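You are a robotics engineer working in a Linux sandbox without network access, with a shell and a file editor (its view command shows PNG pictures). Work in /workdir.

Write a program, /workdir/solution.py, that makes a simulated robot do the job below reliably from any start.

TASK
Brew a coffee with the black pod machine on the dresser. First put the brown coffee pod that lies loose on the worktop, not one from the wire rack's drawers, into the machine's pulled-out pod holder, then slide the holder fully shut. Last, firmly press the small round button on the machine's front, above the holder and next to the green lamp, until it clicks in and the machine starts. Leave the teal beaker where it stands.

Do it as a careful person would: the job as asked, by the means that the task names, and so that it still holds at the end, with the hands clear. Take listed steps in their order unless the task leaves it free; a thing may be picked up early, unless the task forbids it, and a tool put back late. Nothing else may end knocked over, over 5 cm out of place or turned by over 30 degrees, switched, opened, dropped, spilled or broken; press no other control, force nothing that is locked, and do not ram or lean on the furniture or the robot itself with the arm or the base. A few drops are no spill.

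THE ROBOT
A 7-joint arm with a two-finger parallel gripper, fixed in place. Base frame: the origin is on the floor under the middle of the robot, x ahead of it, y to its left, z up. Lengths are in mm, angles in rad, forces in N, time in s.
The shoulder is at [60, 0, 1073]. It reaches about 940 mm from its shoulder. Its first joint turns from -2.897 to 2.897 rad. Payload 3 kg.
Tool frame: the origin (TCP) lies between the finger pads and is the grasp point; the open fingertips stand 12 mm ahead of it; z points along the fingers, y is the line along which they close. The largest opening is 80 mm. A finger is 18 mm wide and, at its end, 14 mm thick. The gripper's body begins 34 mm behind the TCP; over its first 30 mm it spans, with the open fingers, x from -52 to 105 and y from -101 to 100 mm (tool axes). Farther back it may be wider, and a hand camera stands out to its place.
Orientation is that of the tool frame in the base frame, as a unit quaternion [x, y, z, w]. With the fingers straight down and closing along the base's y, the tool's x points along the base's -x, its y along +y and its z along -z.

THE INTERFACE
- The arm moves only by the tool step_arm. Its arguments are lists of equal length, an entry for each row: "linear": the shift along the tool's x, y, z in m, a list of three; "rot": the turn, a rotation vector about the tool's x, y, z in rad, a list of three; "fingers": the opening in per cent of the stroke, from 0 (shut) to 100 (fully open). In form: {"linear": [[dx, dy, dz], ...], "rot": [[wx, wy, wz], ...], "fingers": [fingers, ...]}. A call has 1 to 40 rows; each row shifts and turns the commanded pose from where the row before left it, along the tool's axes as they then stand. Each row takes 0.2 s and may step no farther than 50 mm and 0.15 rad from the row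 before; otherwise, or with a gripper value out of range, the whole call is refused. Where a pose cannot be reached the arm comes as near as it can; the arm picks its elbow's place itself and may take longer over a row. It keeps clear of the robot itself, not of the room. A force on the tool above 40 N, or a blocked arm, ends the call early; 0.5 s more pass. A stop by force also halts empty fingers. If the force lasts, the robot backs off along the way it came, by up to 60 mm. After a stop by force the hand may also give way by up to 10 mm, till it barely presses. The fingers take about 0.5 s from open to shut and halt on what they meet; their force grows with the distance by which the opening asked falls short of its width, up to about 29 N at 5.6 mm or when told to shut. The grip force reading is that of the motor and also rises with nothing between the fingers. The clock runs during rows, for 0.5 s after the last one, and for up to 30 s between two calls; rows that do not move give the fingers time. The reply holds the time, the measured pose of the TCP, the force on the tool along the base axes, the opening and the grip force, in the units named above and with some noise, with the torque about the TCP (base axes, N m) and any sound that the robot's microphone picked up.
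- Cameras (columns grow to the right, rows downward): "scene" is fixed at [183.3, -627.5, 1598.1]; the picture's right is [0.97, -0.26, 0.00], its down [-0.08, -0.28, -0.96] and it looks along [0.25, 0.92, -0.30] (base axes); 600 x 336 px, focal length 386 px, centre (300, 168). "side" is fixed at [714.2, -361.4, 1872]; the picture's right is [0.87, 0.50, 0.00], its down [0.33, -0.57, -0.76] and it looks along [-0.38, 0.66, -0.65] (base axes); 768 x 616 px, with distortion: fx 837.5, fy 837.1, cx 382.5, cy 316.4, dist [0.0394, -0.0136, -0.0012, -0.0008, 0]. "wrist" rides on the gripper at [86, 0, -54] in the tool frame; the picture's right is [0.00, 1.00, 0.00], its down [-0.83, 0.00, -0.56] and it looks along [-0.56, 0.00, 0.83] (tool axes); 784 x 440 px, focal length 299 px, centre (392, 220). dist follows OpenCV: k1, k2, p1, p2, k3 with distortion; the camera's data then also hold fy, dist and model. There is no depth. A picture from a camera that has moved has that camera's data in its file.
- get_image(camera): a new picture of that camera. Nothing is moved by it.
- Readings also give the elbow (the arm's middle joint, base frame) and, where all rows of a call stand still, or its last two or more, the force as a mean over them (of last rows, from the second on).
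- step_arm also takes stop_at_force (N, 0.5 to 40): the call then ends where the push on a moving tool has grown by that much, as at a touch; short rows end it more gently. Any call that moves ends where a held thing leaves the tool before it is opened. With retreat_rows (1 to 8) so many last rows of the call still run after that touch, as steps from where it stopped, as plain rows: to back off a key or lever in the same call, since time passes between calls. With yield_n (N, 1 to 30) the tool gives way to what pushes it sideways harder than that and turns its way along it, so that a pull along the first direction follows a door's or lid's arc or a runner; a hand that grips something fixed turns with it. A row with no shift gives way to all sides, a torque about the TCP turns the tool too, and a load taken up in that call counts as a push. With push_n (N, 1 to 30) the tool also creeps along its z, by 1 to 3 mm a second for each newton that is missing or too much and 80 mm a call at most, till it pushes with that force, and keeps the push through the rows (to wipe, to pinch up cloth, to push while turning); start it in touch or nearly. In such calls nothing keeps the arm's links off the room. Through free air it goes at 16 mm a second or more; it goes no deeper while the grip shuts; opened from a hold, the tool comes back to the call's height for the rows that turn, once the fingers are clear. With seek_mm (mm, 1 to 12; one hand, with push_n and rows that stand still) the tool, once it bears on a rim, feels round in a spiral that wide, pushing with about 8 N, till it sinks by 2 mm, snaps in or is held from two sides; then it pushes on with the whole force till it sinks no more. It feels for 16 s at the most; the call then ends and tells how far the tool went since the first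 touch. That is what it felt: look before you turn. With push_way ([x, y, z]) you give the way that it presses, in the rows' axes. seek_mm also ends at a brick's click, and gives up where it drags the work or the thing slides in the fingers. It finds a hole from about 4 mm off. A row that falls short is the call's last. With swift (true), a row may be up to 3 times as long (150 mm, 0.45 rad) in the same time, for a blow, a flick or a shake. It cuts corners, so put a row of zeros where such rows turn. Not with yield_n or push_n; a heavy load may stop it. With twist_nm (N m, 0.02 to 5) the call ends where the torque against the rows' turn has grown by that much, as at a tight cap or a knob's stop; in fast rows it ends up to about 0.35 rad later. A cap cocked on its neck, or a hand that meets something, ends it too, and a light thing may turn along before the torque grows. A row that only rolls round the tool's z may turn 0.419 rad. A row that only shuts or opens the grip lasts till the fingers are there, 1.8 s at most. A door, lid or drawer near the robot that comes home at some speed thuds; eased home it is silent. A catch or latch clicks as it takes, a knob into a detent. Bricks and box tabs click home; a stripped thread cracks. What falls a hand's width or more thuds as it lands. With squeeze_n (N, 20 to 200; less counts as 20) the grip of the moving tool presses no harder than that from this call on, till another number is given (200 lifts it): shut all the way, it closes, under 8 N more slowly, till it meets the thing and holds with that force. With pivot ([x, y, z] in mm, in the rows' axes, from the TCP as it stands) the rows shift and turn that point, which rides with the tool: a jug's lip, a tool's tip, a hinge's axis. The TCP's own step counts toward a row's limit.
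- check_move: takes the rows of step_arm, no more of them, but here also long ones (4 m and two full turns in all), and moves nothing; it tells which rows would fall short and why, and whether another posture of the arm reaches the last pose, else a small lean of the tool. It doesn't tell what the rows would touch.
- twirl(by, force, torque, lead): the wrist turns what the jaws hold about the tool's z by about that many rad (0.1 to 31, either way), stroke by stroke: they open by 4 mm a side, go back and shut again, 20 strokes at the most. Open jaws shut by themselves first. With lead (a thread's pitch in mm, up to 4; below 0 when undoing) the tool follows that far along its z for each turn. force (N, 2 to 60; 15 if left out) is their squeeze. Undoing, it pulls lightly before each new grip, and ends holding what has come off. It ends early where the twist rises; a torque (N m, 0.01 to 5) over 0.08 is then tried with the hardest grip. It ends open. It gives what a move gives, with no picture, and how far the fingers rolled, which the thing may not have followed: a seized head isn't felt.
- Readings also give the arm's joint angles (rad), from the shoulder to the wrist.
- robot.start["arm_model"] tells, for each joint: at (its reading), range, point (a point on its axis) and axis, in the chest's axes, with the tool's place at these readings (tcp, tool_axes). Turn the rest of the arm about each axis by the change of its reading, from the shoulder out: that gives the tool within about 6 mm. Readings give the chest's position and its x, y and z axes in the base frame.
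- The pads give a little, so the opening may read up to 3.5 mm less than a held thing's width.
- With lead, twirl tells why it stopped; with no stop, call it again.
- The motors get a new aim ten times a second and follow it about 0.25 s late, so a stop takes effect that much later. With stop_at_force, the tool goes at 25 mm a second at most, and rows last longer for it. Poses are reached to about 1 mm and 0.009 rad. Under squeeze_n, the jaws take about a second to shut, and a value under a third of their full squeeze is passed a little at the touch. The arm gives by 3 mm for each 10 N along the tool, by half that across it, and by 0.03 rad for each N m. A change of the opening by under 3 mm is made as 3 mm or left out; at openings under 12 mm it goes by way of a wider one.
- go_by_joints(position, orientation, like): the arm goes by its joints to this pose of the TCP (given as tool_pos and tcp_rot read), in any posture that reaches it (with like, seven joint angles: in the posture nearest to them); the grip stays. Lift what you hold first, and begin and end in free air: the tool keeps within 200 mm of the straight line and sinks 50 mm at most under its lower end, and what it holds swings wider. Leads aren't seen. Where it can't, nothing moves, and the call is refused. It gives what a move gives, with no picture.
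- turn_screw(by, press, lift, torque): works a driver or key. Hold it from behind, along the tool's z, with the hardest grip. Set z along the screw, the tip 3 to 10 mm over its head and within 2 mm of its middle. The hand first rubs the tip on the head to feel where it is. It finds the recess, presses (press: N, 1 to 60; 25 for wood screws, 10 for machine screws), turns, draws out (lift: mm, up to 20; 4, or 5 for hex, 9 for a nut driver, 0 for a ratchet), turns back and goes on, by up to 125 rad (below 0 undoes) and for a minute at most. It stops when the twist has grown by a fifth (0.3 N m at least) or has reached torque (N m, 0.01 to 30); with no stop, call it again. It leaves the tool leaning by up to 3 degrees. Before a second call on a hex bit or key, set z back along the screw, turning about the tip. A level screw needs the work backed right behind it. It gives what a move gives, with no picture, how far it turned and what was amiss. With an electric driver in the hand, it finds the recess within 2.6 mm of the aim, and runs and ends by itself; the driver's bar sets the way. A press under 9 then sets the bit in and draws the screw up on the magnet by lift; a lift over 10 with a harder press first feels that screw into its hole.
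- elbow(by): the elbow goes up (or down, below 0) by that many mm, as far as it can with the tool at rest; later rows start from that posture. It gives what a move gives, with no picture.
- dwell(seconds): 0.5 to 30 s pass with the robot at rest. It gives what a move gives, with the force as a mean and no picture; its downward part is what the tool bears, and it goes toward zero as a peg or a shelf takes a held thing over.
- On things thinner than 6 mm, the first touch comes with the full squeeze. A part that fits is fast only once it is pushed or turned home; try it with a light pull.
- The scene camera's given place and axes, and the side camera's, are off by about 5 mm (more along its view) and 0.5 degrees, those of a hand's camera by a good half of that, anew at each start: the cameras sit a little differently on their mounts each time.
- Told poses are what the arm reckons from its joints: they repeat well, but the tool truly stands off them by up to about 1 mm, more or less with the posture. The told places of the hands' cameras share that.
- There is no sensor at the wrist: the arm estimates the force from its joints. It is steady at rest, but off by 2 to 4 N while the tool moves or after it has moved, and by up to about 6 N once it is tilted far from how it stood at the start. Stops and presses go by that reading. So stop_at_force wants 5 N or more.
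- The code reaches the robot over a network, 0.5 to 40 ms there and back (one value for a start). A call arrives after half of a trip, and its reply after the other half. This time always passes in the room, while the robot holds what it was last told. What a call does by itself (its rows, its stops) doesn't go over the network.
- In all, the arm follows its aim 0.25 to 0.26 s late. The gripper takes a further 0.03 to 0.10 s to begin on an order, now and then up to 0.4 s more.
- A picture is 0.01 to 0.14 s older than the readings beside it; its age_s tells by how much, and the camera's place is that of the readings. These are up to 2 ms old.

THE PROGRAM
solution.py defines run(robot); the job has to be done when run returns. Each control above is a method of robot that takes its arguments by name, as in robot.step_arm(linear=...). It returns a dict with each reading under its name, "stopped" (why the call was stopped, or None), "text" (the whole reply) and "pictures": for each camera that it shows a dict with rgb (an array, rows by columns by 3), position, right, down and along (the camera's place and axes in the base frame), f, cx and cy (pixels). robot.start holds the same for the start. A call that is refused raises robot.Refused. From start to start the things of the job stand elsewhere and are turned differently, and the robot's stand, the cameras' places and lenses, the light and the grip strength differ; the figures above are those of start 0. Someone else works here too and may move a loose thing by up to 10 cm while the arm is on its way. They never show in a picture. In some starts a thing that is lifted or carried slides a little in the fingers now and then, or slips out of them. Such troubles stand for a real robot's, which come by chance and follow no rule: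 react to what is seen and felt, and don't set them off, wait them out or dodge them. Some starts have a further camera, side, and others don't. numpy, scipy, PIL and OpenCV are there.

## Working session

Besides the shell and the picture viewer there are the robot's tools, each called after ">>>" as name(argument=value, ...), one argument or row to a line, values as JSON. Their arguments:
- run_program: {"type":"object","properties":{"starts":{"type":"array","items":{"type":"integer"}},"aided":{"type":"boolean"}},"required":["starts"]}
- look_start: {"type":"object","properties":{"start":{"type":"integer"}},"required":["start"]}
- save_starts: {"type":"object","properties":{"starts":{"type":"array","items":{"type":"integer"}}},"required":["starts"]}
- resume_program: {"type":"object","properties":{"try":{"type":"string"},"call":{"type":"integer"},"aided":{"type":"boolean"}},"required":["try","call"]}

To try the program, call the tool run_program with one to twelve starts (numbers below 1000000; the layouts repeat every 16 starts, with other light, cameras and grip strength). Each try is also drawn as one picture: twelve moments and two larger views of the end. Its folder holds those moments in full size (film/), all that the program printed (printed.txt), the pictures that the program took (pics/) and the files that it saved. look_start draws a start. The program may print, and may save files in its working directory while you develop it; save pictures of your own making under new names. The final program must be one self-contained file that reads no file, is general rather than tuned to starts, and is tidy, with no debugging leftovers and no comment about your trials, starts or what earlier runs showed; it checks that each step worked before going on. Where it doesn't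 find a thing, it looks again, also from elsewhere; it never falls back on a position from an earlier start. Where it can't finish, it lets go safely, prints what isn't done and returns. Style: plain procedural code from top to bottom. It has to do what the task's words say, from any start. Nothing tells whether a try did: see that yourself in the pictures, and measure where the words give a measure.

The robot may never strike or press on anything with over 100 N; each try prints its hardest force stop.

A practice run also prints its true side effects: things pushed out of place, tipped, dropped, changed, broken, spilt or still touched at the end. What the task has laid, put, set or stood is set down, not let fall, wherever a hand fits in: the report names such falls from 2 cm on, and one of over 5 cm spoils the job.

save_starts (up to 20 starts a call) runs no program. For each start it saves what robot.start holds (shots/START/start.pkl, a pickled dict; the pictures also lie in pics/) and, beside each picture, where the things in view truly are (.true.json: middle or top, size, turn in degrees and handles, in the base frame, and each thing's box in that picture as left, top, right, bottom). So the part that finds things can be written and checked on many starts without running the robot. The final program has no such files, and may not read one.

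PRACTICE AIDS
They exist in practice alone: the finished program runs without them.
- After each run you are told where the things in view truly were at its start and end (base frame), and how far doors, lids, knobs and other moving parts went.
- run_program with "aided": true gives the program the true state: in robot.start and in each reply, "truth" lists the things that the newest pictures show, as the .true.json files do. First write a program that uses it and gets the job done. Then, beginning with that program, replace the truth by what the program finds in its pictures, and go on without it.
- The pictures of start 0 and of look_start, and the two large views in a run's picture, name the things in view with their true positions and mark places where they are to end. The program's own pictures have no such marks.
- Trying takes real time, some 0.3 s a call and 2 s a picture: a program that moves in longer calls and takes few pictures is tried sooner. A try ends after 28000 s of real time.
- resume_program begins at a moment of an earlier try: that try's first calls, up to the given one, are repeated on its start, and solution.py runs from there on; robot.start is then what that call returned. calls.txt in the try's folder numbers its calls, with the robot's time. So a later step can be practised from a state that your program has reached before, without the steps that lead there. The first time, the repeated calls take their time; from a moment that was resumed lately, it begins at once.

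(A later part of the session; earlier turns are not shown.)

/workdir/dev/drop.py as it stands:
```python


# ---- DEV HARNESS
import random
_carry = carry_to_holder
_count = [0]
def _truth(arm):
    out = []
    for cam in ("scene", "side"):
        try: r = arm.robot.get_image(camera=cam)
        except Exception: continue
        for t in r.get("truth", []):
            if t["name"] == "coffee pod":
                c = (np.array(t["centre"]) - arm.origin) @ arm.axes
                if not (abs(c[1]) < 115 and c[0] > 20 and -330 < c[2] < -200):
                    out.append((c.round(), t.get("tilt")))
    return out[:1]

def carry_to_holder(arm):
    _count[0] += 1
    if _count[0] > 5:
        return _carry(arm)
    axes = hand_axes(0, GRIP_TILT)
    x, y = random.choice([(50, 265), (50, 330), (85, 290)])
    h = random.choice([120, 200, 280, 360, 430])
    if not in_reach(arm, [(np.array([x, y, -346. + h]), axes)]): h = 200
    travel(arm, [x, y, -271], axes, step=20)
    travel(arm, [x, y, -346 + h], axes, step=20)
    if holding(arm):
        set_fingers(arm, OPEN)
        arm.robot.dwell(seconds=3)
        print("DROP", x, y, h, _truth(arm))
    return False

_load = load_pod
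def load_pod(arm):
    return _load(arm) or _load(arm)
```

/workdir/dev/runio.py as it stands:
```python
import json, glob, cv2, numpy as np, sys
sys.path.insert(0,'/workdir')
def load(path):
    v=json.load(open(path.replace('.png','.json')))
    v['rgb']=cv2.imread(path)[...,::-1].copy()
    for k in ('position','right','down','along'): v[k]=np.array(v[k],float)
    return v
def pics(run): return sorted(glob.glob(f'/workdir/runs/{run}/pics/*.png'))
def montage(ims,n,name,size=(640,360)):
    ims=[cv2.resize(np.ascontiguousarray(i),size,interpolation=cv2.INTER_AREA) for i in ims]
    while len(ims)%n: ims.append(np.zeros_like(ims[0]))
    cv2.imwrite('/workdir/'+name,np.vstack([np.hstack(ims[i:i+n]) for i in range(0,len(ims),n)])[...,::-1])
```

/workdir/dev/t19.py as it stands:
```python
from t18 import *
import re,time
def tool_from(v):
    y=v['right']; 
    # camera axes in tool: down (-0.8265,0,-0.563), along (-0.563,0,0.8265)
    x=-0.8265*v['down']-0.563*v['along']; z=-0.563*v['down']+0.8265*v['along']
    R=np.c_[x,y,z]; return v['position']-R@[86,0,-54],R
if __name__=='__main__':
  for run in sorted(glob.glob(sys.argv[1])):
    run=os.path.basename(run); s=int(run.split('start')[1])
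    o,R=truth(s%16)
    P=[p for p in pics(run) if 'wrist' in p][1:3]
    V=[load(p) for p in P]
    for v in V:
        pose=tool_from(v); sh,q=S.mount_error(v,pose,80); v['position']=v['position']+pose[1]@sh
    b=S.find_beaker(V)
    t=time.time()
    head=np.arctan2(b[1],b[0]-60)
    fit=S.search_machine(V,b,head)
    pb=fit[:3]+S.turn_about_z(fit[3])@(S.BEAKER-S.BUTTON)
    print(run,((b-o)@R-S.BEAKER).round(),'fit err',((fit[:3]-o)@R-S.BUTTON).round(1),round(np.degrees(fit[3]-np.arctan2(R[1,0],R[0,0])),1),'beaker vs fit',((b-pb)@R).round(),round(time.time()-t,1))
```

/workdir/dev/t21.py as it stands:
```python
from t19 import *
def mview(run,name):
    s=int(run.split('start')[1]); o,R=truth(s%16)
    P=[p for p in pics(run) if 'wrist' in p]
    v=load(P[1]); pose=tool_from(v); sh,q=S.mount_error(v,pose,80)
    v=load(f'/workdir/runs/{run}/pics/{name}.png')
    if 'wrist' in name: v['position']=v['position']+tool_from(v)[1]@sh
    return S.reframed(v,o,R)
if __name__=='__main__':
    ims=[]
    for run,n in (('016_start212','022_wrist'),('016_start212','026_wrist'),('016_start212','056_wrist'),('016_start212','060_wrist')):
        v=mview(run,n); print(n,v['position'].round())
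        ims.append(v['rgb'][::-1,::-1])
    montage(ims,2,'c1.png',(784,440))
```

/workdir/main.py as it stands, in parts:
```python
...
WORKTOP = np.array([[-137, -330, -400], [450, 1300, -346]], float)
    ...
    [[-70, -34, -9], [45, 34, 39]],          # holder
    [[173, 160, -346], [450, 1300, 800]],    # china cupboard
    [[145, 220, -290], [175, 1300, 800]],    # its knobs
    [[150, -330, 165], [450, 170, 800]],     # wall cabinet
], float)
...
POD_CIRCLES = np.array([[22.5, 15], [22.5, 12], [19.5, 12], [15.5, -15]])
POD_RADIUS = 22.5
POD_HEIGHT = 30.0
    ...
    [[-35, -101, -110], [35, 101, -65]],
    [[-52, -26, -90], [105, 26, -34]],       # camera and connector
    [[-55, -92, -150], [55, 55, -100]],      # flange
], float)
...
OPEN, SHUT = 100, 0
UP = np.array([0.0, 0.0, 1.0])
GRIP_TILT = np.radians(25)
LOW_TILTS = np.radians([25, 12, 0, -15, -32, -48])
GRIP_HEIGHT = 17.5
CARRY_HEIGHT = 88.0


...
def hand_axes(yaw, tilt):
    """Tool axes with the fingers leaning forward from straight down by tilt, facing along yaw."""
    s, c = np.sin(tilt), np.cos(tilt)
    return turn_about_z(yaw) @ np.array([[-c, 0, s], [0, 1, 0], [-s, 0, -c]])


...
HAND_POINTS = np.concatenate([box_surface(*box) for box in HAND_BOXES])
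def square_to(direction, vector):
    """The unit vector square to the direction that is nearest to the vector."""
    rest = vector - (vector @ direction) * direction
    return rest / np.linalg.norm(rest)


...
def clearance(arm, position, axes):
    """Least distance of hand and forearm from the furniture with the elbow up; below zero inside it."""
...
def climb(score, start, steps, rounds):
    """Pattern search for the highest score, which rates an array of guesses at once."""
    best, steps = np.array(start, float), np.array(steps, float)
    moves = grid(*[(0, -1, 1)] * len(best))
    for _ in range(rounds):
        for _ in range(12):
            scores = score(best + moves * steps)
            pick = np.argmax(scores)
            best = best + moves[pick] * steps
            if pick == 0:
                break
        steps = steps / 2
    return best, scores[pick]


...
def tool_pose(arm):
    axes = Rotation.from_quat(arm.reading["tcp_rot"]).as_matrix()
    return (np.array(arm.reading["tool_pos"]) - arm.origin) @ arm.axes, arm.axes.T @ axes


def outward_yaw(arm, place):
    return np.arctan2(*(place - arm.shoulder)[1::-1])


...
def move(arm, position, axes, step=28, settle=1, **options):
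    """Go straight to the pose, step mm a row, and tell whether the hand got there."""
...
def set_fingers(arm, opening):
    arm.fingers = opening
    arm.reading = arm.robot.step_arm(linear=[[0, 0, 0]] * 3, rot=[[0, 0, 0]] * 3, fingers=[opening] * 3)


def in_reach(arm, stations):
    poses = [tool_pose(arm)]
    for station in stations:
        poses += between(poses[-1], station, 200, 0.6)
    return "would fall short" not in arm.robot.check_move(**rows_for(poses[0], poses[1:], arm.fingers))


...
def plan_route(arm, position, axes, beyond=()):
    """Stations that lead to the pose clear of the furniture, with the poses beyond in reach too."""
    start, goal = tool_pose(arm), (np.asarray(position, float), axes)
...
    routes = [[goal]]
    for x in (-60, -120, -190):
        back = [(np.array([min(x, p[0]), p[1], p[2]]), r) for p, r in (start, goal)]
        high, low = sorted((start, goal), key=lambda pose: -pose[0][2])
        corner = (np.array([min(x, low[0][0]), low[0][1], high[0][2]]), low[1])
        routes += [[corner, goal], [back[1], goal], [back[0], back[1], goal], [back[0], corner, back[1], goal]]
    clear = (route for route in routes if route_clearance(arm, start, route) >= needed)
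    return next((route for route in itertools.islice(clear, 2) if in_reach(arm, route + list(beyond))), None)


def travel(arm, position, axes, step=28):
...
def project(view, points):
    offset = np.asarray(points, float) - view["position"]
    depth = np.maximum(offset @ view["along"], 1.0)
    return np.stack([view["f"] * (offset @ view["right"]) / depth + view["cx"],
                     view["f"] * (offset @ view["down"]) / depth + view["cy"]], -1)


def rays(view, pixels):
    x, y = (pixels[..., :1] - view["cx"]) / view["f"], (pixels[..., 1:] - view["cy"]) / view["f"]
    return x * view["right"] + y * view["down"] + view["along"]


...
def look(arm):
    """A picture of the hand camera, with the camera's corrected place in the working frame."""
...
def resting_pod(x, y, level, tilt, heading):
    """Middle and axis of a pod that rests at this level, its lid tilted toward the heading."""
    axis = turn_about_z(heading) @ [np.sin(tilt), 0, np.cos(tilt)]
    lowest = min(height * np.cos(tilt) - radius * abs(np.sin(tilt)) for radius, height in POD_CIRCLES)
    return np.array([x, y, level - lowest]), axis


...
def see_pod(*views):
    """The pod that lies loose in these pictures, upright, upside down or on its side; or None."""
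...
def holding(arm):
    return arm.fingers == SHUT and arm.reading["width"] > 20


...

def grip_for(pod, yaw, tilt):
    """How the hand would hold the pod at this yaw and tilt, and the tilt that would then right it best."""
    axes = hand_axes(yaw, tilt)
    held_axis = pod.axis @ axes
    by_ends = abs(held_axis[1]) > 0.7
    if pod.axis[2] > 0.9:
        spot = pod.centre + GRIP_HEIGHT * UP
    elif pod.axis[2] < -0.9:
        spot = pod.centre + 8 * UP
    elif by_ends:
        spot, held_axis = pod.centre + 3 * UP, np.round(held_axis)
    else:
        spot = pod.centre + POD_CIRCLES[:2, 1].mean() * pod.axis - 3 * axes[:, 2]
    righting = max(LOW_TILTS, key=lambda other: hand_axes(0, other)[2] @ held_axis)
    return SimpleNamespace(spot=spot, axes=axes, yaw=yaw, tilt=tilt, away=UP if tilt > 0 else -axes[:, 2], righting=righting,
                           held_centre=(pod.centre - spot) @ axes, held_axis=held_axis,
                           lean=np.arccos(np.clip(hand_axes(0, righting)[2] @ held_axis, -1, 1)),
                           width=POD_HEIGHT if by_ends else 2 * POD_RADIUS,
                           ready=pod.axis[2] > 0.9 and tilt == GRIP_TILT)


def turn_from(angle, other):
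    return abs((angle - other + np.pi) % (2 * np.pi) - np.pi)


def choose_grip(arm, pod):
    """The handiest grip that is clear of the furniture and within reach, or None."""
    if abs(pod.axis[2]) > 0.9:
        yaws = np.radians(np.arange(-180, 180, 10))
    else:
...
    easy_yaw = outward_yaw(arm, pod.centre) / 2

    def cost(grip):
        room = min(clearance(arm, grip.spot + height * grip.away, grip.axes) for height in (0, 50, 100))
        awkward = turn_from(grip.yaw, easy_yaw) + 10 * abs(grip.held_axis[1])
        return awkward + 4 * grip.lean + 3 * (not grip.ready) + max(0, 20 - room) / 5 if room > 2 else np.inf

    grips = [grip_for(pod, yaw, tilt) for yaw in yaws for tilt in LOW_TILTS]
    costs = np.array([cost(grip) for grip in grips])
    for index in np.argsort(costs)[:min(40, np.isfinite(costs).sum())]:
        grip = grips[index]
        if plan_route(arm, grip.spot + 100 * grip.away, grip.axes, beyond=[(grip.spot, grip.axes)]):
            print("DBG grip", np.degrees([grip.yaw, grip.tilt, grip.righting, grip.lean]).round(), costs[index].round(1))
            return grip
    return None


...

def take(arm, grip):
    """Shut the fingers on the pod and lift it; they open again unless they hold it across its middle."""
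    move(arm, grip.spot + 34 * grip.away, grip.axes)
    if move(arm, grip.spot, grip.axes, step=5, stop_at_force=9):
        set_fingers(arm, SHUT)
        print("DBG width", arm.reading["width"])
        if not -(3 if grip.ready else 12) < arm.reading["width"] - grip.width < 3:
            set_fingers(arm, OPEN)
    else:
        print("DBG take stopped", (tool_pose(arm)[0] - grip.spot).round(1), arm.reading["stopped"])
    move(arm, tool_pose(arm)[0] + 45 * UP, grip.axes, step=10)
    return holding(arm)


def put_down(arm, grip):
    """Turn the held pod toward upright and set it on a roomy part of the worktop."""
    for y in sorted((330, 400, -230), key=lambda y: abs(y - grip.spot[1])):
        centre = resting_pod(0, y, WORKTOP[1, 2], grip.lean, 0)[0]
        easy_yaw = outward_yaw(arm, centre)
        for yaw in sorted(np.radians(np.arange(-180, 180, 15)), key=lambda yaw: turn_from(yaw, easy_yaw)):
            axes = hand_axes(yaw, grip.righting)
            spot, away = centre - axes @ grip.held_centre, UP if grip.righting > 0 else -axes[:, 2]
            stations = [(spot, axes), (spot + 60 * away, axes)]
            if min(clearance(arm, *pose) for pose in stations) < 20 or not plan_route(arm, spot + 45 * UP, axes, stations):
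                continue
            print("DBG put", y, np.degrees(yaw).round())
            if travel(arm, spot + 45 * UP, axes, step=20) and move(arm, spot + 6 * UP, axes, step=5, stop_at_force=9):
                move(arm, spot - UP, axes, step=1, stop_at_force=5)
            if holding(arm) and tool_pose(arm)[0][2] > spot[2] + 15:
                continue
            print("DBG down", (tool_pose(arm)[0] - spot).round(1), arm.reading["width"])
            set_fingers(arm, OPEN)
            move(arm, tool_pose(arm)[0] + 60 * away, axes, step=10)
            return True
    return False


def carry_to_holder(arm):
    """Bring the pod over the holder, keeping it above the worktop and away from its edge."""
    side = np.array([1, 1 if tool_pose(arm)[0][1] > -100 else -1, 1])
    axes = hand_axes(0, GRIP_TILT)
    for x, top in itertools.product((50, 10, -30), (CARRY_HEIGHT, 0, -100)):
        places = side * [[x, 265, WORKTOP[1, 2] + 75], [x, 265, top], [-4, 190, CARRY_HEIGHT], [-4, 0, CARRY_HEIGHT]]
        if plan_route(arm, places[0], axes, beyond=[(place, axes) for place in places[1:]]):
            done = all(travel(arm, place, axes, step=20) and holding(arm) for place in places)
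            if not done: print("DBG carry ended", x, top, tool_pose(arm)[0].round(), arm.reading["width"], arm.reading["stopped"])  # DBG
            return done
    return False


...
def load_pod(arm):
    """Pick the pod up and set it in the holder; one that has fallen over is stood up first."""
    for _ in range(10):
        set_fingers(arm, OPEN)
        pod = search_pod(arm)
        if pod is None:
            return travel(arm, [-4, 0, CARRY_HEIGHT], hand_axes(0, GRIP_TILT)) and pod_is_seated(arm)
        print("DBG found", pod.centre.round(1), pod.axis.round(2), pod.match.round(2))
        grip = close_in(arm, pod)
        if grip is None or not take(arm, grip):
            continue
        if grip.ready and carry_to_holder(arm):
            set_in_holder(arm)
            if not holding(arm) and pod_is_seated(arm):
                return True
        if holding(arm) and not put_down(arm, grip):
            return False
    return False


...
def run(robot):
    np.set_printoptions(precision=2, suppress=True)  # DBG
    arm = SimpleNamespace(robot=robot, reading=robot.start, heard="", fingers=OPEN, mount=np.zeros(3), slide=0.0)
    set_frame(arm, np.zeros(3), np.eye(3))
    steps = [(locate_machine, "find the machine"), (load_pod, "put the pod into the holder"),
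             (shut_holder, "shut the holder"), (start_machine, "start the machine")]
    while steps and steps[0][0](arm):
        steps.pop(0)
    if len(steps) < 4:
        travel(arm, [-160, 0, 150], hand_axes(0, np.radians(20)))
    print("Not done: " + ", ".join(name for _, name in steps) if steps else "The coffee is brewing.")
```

View /workdir/c1.png

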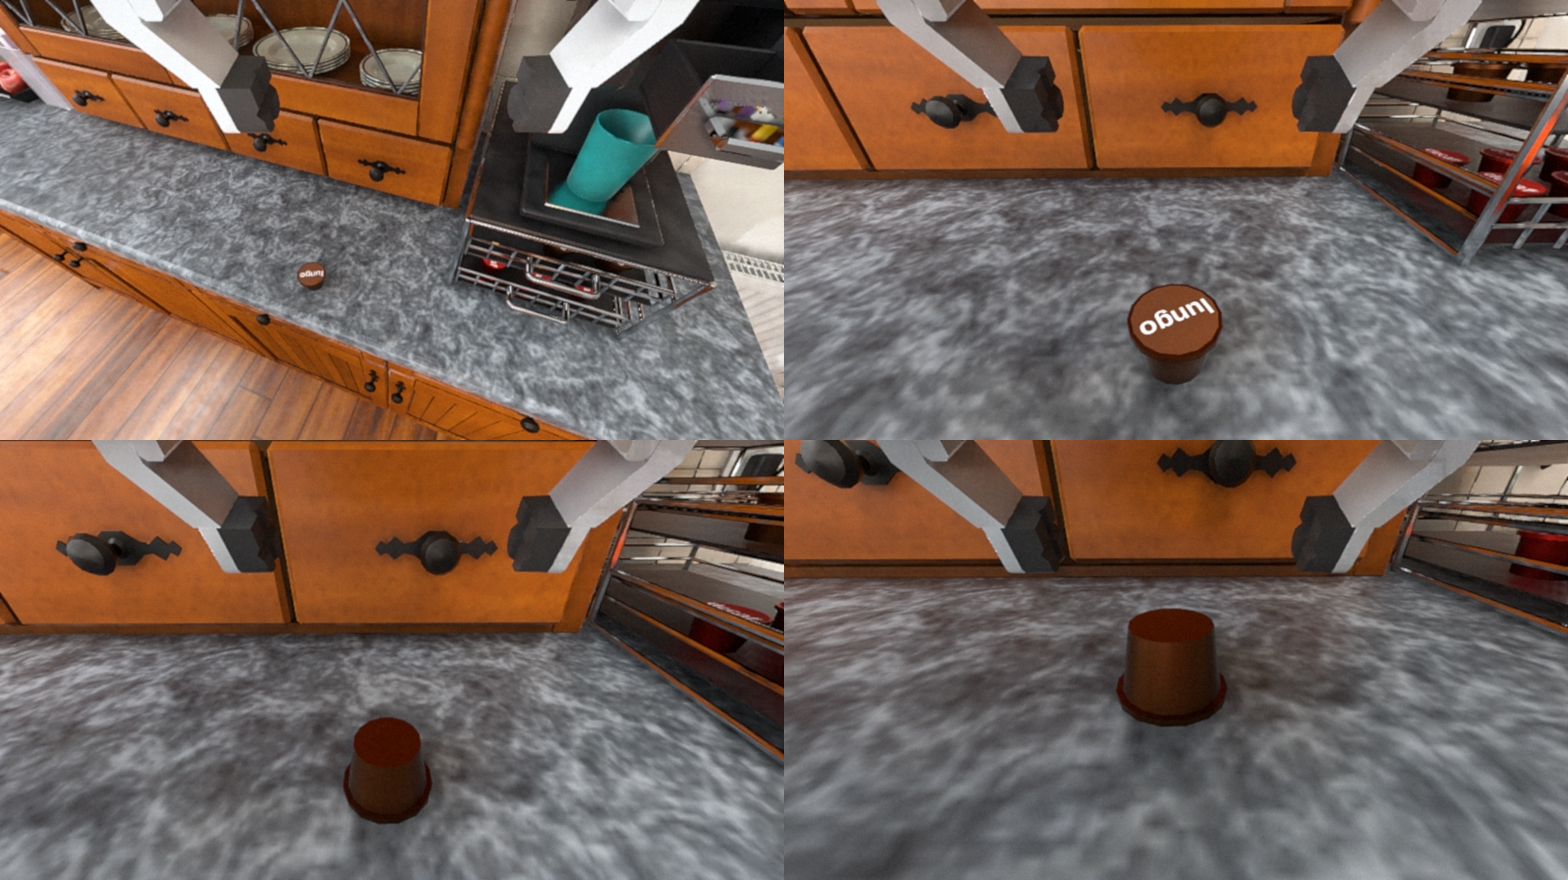

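```bash
cd /workdir/dev && cat > t22.py <<'EOF'
from t21 import *
V=[mview('016_start212',n) for n in ('022_wrist','026_wrist','056_wrist','060_wrist')]
def tri(obs):
    A=np.zeros((3,3)); b=np.zeros(3)
    for i,(x,y) in obs.items():
        d=S.rays(V[i],np.array([783.-x,439.-y])); d/=np.linalg.norm(d); M=np.eye(3)-np.outer(d,d); A+=M; b+=M@V[i]['position']
    p=np.linalg.solve(A,b)
    return p.round(1),[(np.array([783,439])-S.project(V[i],p)-o).round(1) for i,o in obs.items()]
print('knob1',tri({0:(376,174),1:(427,110),2:(438,113),3:(449,23)}))
print('knob2',tri({0:(258,145),1:(161,112),2:(91,114)}))
print('plate tip r',tri({0:(407,171),1:(473,105),2:(497,108),3:(512,22)}))
print('drawer corner',tri({0:(327,178),1:(313,167),2:(297,183),3:(286,117)}))
print('plinth right',tri({0:(459,208),1:(546,176),2:(580,193),3:(599,135)}))
for x,y in ((161,119),(80,100)):
    d=S.rays(V[0],np.array([783.-x,439.-y])); print(V[0]['position']+d*(140-V[0]['position'][0])/d[0])
EOF
python3 t22.py
```

```text
knob1 (array([ 128.8,  306.9, -261.6]), [array([-0.4, -0.8]), array([0.2, 1.1]), array([2. , 2.3]), array([-0.7, -2.3])])
knob2 (array([ 122.9,  557.7, -260.1]), [array([0.7, 0.1]), array([-1.7, -0.6]), array([-0.2,  0.4])])
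plate tip r (array([ 155.9,  255.8, -261.5]), [array([-0.6, -0.7]), array([0.5, 0.7]), array([ 0.5, -0.1]), array([0.6, 0.8])])
drawer corner (array([ 142.8,  426.3, -323.5]), [array([-0.2, -0.3]), array([1. , 0.6]), array([-0.4,  1. ]), array([-0.3, -1.1])])
plinth right (array([ 180.5,  145.8, -350. ]), [array([-0.2, -0.3]), array([ 0.2, -0.1]), array([-0.5, -0.8]), array([1. , 1.3])])
[ 140.          838.71969111 -273.06136874]
[ 140.         1101.49614269 -278.05062614]
```

```bash
cd /workdir && python3 - <<'EOF'
s = open('main.py').read()

def rep(a, b):
    global s
    assert s.count(a) == 1, (a, s.count(a))
    s = s.replace(a, b)

def cut(first, last, new):
    global s
    i, j = s.index(first), s.index(last)
    s = s[:i] + new + s[j:]

rep('''    [[173, 160, -346], [450, 1300, 800]],    # china cupboard
    [[145, 220, -290], [175, 1300, 800]],    # its knobs
''', '''    [[158, 146, -346], [450, 1300, 800]],    # china cupboard
    [[119, 287, -280], [160, 327, -242]],    # its knobs
    [[119, 540, -280], [160, 580, -242]],
    [[119, 793, -280], [160, 833, -242]],
    [[119, 630, -150], [160, 745, 50]],
''')
rep('''    [[-52, -26, -90], [105, 26, -34]],       # camera and connector
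''', '''    [[-52, -24, -90], [105, 24, -40]],       # camera and connector
''')
rep('''LOW_TILTS = np.radians([25, 12, 0, -15, -32, -48])
''', '''PUT_TILTS = np.radians([25, 12, 0, -15, -32, -48])
PICK_TILTS = np.radians([25, 12, 0, -15, -32, -48, -60])
''')
rep('''    righting = max(LOW_TILTS,''', '''    spot[2] = max(spot[2], WORKTOP[1, 2] + 5 - (HAND_POINTS @ axes[2]).min())
    righting = max(PUT_TILTS,''')
rep('''for tilt in LOW_TILTS]''', '''for tilt in PICK_TILTS]''')
open('main.py','w').write(s)
EOF
cp main.py solution.py; cd dev; cat > t23.py <<'EOF'
from runio import *
import solution as S, time
from types import SimpleNamespace as N
arm=N(shoulder=np.array(eval(sys.argv[1]),float))
def best(pod):
    if abs(pod.axis[2])>0.9: yaws=np.radians(np.arange(-180,180,10))
    else: yaws=np.arctan2(pod.axis[1],pod.axis[0])+np.radians([0,8,-8,180,188,172,90,270])
    ow=S.outward_yaw(arm,pod.centre)
    yaws=sorted([y for y in yaws if not (3.45<(y-ow)%(2*np.pi)<4.25)],key=lambda y:S.turn_from(y,0))
    b=-99
    for y in yaws:
        for t in S.PICK_TILTS[[0,2,4,5,6]]:
            g=S.grip_for(pod,y,t); r=S.clearance(arm,g.spot,g.axes)
            if r>2: r=min(r,*[S.clearance(arm,g.spot+h*g.away,g.axes) for h in (25,50,100)])
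            if r>2: return True
    return False
print('      '+' '.join(f'{x:4d}' for x in range(-60,141,20)))
for y in (0,80,140,165,185,205,225,245,275,305,340,400):
    row=[]
    for x in range(-60,141,20):
        x=min(x,135)
        if y<160 and x>-15: row.append('    '); continue
        pod=lambda t,h: N(**dict(zip(('centre','axis'),S.resting_pod(x,y,-346,t,h))))
        row.append(('U' if best(pod(0,0)) else '-')+('I' if best(pod(np.pi,0)) else '-')+f'{sum(best(pod(S.POD_LYING_TILT,h)) for h in np.radians(np.arange(0,360,45)+10))} ')
    print(f'{y:4d}   '+' '.join(row))
EOF
time python3 t23.py "[-620,30,-183]"
```

```text
       -60  -40  -20    0   20   40   60   80  100  120  140
   0   UI7  UI4  --1                                         
  80   UI8  UI6  --2                                         
 140   UI8  UI8  UI6                                         
 165   UI8  UI8  UI8  UI7  UI4  --1  --0  --0  --0  --0  --0 
 185   UI8  UI8  UI8  UI8  UI8  UI5  --1  --1  --0  --0  --0 
 205   UI8  UI8  UI8  UI8  UI8  UI8  UI4  --1  --0  --0  --0 
 225   UI8  UI8  UI8  UI8  UI8  UI8  UI4  UI1  --1  --0  --0 
 245   UI8  UI8  UI8  UI8  UI8  UI8  UI8  UI8  UI3  UI1  --0 
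 275   UI8  UI8  UI8  UI8  UI8  UI8  UI8  UI8  UI8  UI4  --1 
 305   UI8  UI8  UI8  UI8  UI8  UI8  UI8  UI8  UI8  UI4  --1 
 340   UI8  UI8  UI8  UI8  UI8  UI8  UI8  UI8  UI8  UI4  --1 
 400   UI8  UI8  UI8  UI8  UI8  UI8  UI8  UI8  UI8  UI2  --1 
real	0m34.660s
user	0m30.692s
sys	0m4.112s
```

```bash
cd /workdir && python3 - <<'EOF'
s = open('main.py').read()

def rep(a, b):
    global s
    assert s.count(a) == 1, (a, s.count(a))
    s = s.replace(a, b)

def cut(first, last, new):
    global s
    i, j = s.index(first), s.index(last)
    s = s[:i] + new + s[j:]

rep('''    needed = min(15, clearance(arm, *start) - 1, clearance(arm, *goal) - 1)
''', '''    if clearance(arm, *goal) < 0:
        return None
    needed = min(15, clearance(arm, *start) - 1, clearance(arm, *goal) - 1)
''')
rep('''CARRY_HEIGHT = 88.0
''', '''CARRY_HEIGHT = 84.0
ROOMY_SPOT = np.array([20.0, 320.0, -346.0])
''')

cut('def grip_for(pod, yaw, tilt):', 'def take(arm, grip):', '''def grip_for(pod, yaw, tilt, nudge):
    """How the hand would hold the pod at this yaw and tilt, and the tilt that would then right it best.

    The nudge takes the hand so many mm off the pod's middle, toward where there is more room.
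    """
    axes = hand_axes(yaw, tilt)
    held_axis = pod.axis @ axes
    by_ends = abs(held_axis[1]) > 0.7
    if pod.axis[2] > 0.9:
        spot = pod.centre + GRIP_HEIGHT * UP
    elif pod.axis[2] < -0.9:
        spot = pod.centre + 8 * UP
    elif by_ends:
        spot, held_axis = pod.centre + 3 * UP, np.round(held_axis)
    else:
        spot = pod.centre + POD_CIRCLES[:2, 1].mean() * pod.axis - 3 * axes[:, 2]
    spot = spot + nudge * square_to(UP, [-150, max(400, spot[1]), 0] - spot if spot[0] > 0 else [-1, 0, 0])
    spot[2] = max(spot[2], WORKTOP[1, 2] + 5 - (HAND_POINTS @ axes[2]).min())
    righting = max(PUT_TILTS, key=lambda other: hand_axes(0, other)[2] @ held_axis)
    return SimpleNamespace(
        spot=spot, axes=axes, yaw=yaw, tilt=tilt, nudge=nudge, away=UP if tilt > 0 else -axes[:, 2],
        width=POD_HEIGHT if by_ends else 2 * POD_RADIUS, held_centre=(pod.centre - spot) @ axes, held_axis=held_axis,
        righting=righting, lean=np.arccos(np.clip(hand_axes(0, righting)[2] @ held_axis, -1, 1)),
        ready=pod.axis[2] > 0.9 and tilt == GRIP_TILT and not nudge)


def turn_from(angle, other):
    return abs((angle - other + np.pi) % (2 * np.pi) - np.pi)


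def choose_grip(arm, pod):
    """The handiest grip that is clear of the furniture and within reach, or None."""
    if abs(pod.axis[2]) > 0.9:
        yaws = np.radians(np.arange(-180, 180, 10))
    else:
        yaws = np.arctan2(pod.axis[1], pod.axis[0]) + np.radians([0, 8, -8, 180, 188, 172, 90, 270])
    easy_yaw = outward_yaw(arm, pod.centre) / 2

    def cost(grip):
        room = min(clearance(arm, grip.spot + height * grip.away, grip.axes) for height in (0, 30, 60, 100))
        failures = sum(np.trace(grip.axes.T @ axes) > 2.95 for axes in arm.failed_grips)
        awkward = turn_from(grip.yaw, easy_yaw) + 10 * abs(grip.held_axis[1]) + 2 * failures
        return awkward + 4 * grip.lean + 3 * (not grip.ready) + max(0, 20 - room) / 5 if room > 2 else np.inf

    for nudge in (0, 10):
        grips = [grip_for(pod, yaw, tilt, nudge) for yaw in yaws for tilt in PICK_TILTS]
        costs = np.array([cost(grip) for grip in grips])
        for index in np.argsort(costs)[:min(40, np.isfinite(costs).sum())]:
            grip = grips[index]
            if plan_route(arm, grip.spot + 100 * grip.away, grip.axes, beyond=[(grip.spot, grip.axes)]):
                print("DBG grip", np.degrees([grip.yaw, grip.tilt, grip.righting, grip.lean]).round(), nudge, costs[index].round(1))
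                return grip
    return None


def look_nearer(arm, pod):
    """The pod as seen from the nearest free place in front of it, or None."""
    for back in (60, 110, 160):
        if travel(arm, pod.centre + [-back, 0, 100], hand_axes(0, GRIP_TILT)):
            return see_pod(look(arm))
    return None


def close_in(arm, pod):
    """Come down over the pod, looking twice on the way; the grip for it once it lies as planned for."""
    for _ in range(6):
        grip = choose_grip(arm, pod)
        if grip is None:
            pod = look_nearer(arm, pod)
            grip = pod and choose_grip(arm, pod)
        if grip is None:
            return None
        planned, views = pod, []
        for height, tolerance in ((100, 20), (42, 9)):
            if not travel(arm, grip.spot + height * grip.away, grip.axes):
                arm.failed_grips.append(grip.axes)
                return None
            views.append(look(arm))
            before, pod = pod, see_pod(views[-1])
            if pod is None:
                return None
            if np.linalg.norm(pod.centre - before.centre) > tolerance:
                print("DBG moved", height, pod.centre.round(1))
                break
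        else:
            pod = see_pod(*views) or pod
            print("DBG pod", pod.centre.round(1), pod.axis.round(2), pod.match.round(2))
            grip = grip_for(pod, grip.yaw, grip.tilt, grip.nudge)
            if pod.axis @ planned.axis > np.cos(np.radians(12)) and clearance(arm, grip.spot, grip.axes) > 0:
                return grip
    return None


''')
rep('''        print("DBG take stopped", (tool_pose(arm)[0] - grip.spot).round(1), arm.reading["stopped"])
    move(arm, tool_pose(arm)[0] + 45 * UP, grip.axes, step=10)
''', '''        print("DBG take stopped", (tool_pose(arm)[0] - grip.spot).round(1))
    if not holding(arm):
        arm.failed_grips.append(grip.axes)
    move(arm, tool_pose(arm)[0] + 45 * (UP if grip.ready else (grip.away + UP) / 2), grip.axes, step=10)
''')
rep('''        centre = resting_pod(0, y, WORKTOP[1, 2], grip.lean, 0)[0]
        easy_yaw = outward_yaw(arm, centre)
        for yaw in sorted(np.radians(np.arange(-180, 180, 15)), key=lambda yaw: turn_from(yaw, easy_yaw)):
''', '''        centre = resting_pod(-10, y, WORKTOP[1, 2], grip.lean, 0)[0]
        easy_yaw = outward_yaw(arm, centre)

        def cost(yaw):
            lid = hand_axes(yaw, grip.righting) @ grip.held_axis
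            turned_away = turn_from(np.arctan2(lid[1], lid[0]), np.pi) if grip.lean > 0.6 else 0
            return turn_from(yaw, easy_yaw) + 3 * max(0, turned_away - 1)

        for yaw in sorted(np.radians(np.arange(-180, 180, 15)), key=cost):
''')
rep('''    """Turn the held pod toward upright and set it on a roomy part of the worktop."""''',
    '''    """Set the held pod on a roomy part of the worktop: upright if this grip allows, else with its lid to the front."""''')
rep('''    for x, top in itertools.product((50, 10, -30), (CARRY_HEIGHT, 0, -100)):
        places = side * [[x, 265, WORKTOP[1, 2] + 75], [x, 265, top], [-4, 190, CARRY_HEIGHT], [-4, 0, CARRY_HEIGHT]]
''', '''    for x, top in itertools.product((20, -20), (CARRY_HEIGHT, 0, -100, -200)):
        places = side * [[x, 300, WORKTOP[1, 2] + 75], [x, 300, top], [-28, 150, CARRY_HEIGHT],
                         [-28, 60, CARRY_HEIGHT], [-4, 0, CARRY_HEIGHT]]
''')
rep('''ROOMY_SPOT = np.array([20.0, 320.0, -346.0])
''', '')
rep('''mount=np.zeros(3), slide=0.0)''', '''mount=np.zeros(3), slide=0.0,
                          failed_grips=[])''')
rep('''    for _ in range(10):
        set_fingers(arm, OPEN)''', '''    for _ in range(12):
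        set_fingers(arm, OPEN)''')
open('main.py','w').write(s)

d = open('dev/drop.py').read()
i, j = d.index('    x, y = random.choice'), d.index('    if holding(arm):')
d = d[:i] + '''    x, y, h = random.choice(SPOTS)
    if not in_reach(arm, [(np.array([x, y, -346. + h]), axes)]): x, y, h = 20, 300, 200
    if abs(y) < 240:
        travel(arm, [20, 300, -271], axes, step=20)
        travel(arm, [20, 300, -346 + h], axes, step=20)
    else:
        travel(arm, [x, y, -271 if x < 70 else -200], axes, step=20)
    travel(arm, [x, y, -346 + h], axes, step=20)
''' + d[j:]
d = d.replace('''def load_pod(arm):
    return _load(arm) or _load(arm)''', '''def load_pod(arm):
    return _load(arm) or (_count[0] > 2 and _load(arm))
def shut_holder(arm): return True
def start_machine(arm): return True
_run = run
def run(robot):
    _run(robot)
    print("\\n" * 700 + " " * 1400 + "END")''')
d = d.replace('_count = [0]', '_count = [0]\nSPOTS = [(110, 420, 160), (110, 260, 160), (20, 300, 300), (20, 300, 430), (-28, 110, 430), (-28, 70, 430)]')
open('dev/drop.py','w').write(d)
EOF
cat main.py dev/drop.py > solution.py; python3 -c "import solution"; cp main.py dev/sol_test.py; cd dev; sed -i 's/import solution as S/import sol_test as S/; s/g=S.grip_for(pod,y,t);/g=S.grip_for(pod,y,t,nd);/; s/        for t in S.PICK_TILTS\[\[0,2,4,5,6\]\]:/        for t,nd in [(t,nd) for t in S.PICK_TILTS[[0,2,4,5,6]] for nd in (0,10)]:/' t23.py; python3 t23.py "[-620,30,-183]"
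```

```text
       -60  -40  -20    0   20   40   60   80  100  120  140
   0   UI8  UI5  --1                                         
  80   UI8  UI8  UI2                                         
 140   UI8  UI8  UI8                                         
 165   UI8  UI8  UI8  UI8  UI7  UI5  UI1  --0  --0  --0  --0 
 185   UI8  UI8  UI8  UI8  UI8  UI7  UI7  --1  --0  --0  --0 
 205   UI8  UI8  UI8  UI8  UI8  UI8  UI5  --3  --0  --0  --0 
 225   UI8  UI8  UI8  UI8  UI8  UI8  UI5  UI4  UI1  --0  --0 
 245   UI8  UI8  UI8  UI8  UI8  UI8  UI8  UI8  UI3  UI3  UI1 
 275   UI8  UI8  UI8  UI8  UI8  UI8  UI8  UI8  UI8  UI5  UI4 
 305   UI8  UI8  UI8  UI8  UI8  UI8  UI8  UI8  UI8  UI7  --2 
 340   UI8  UI8  UI8  UI8  UI8  UI8  UI8  UI8  UI8  UI7  UI2 
 400   UI8  UI8  UI8  UI8  UI8  UI8  UI8  UI8  UI8  UI7  UI2 
```

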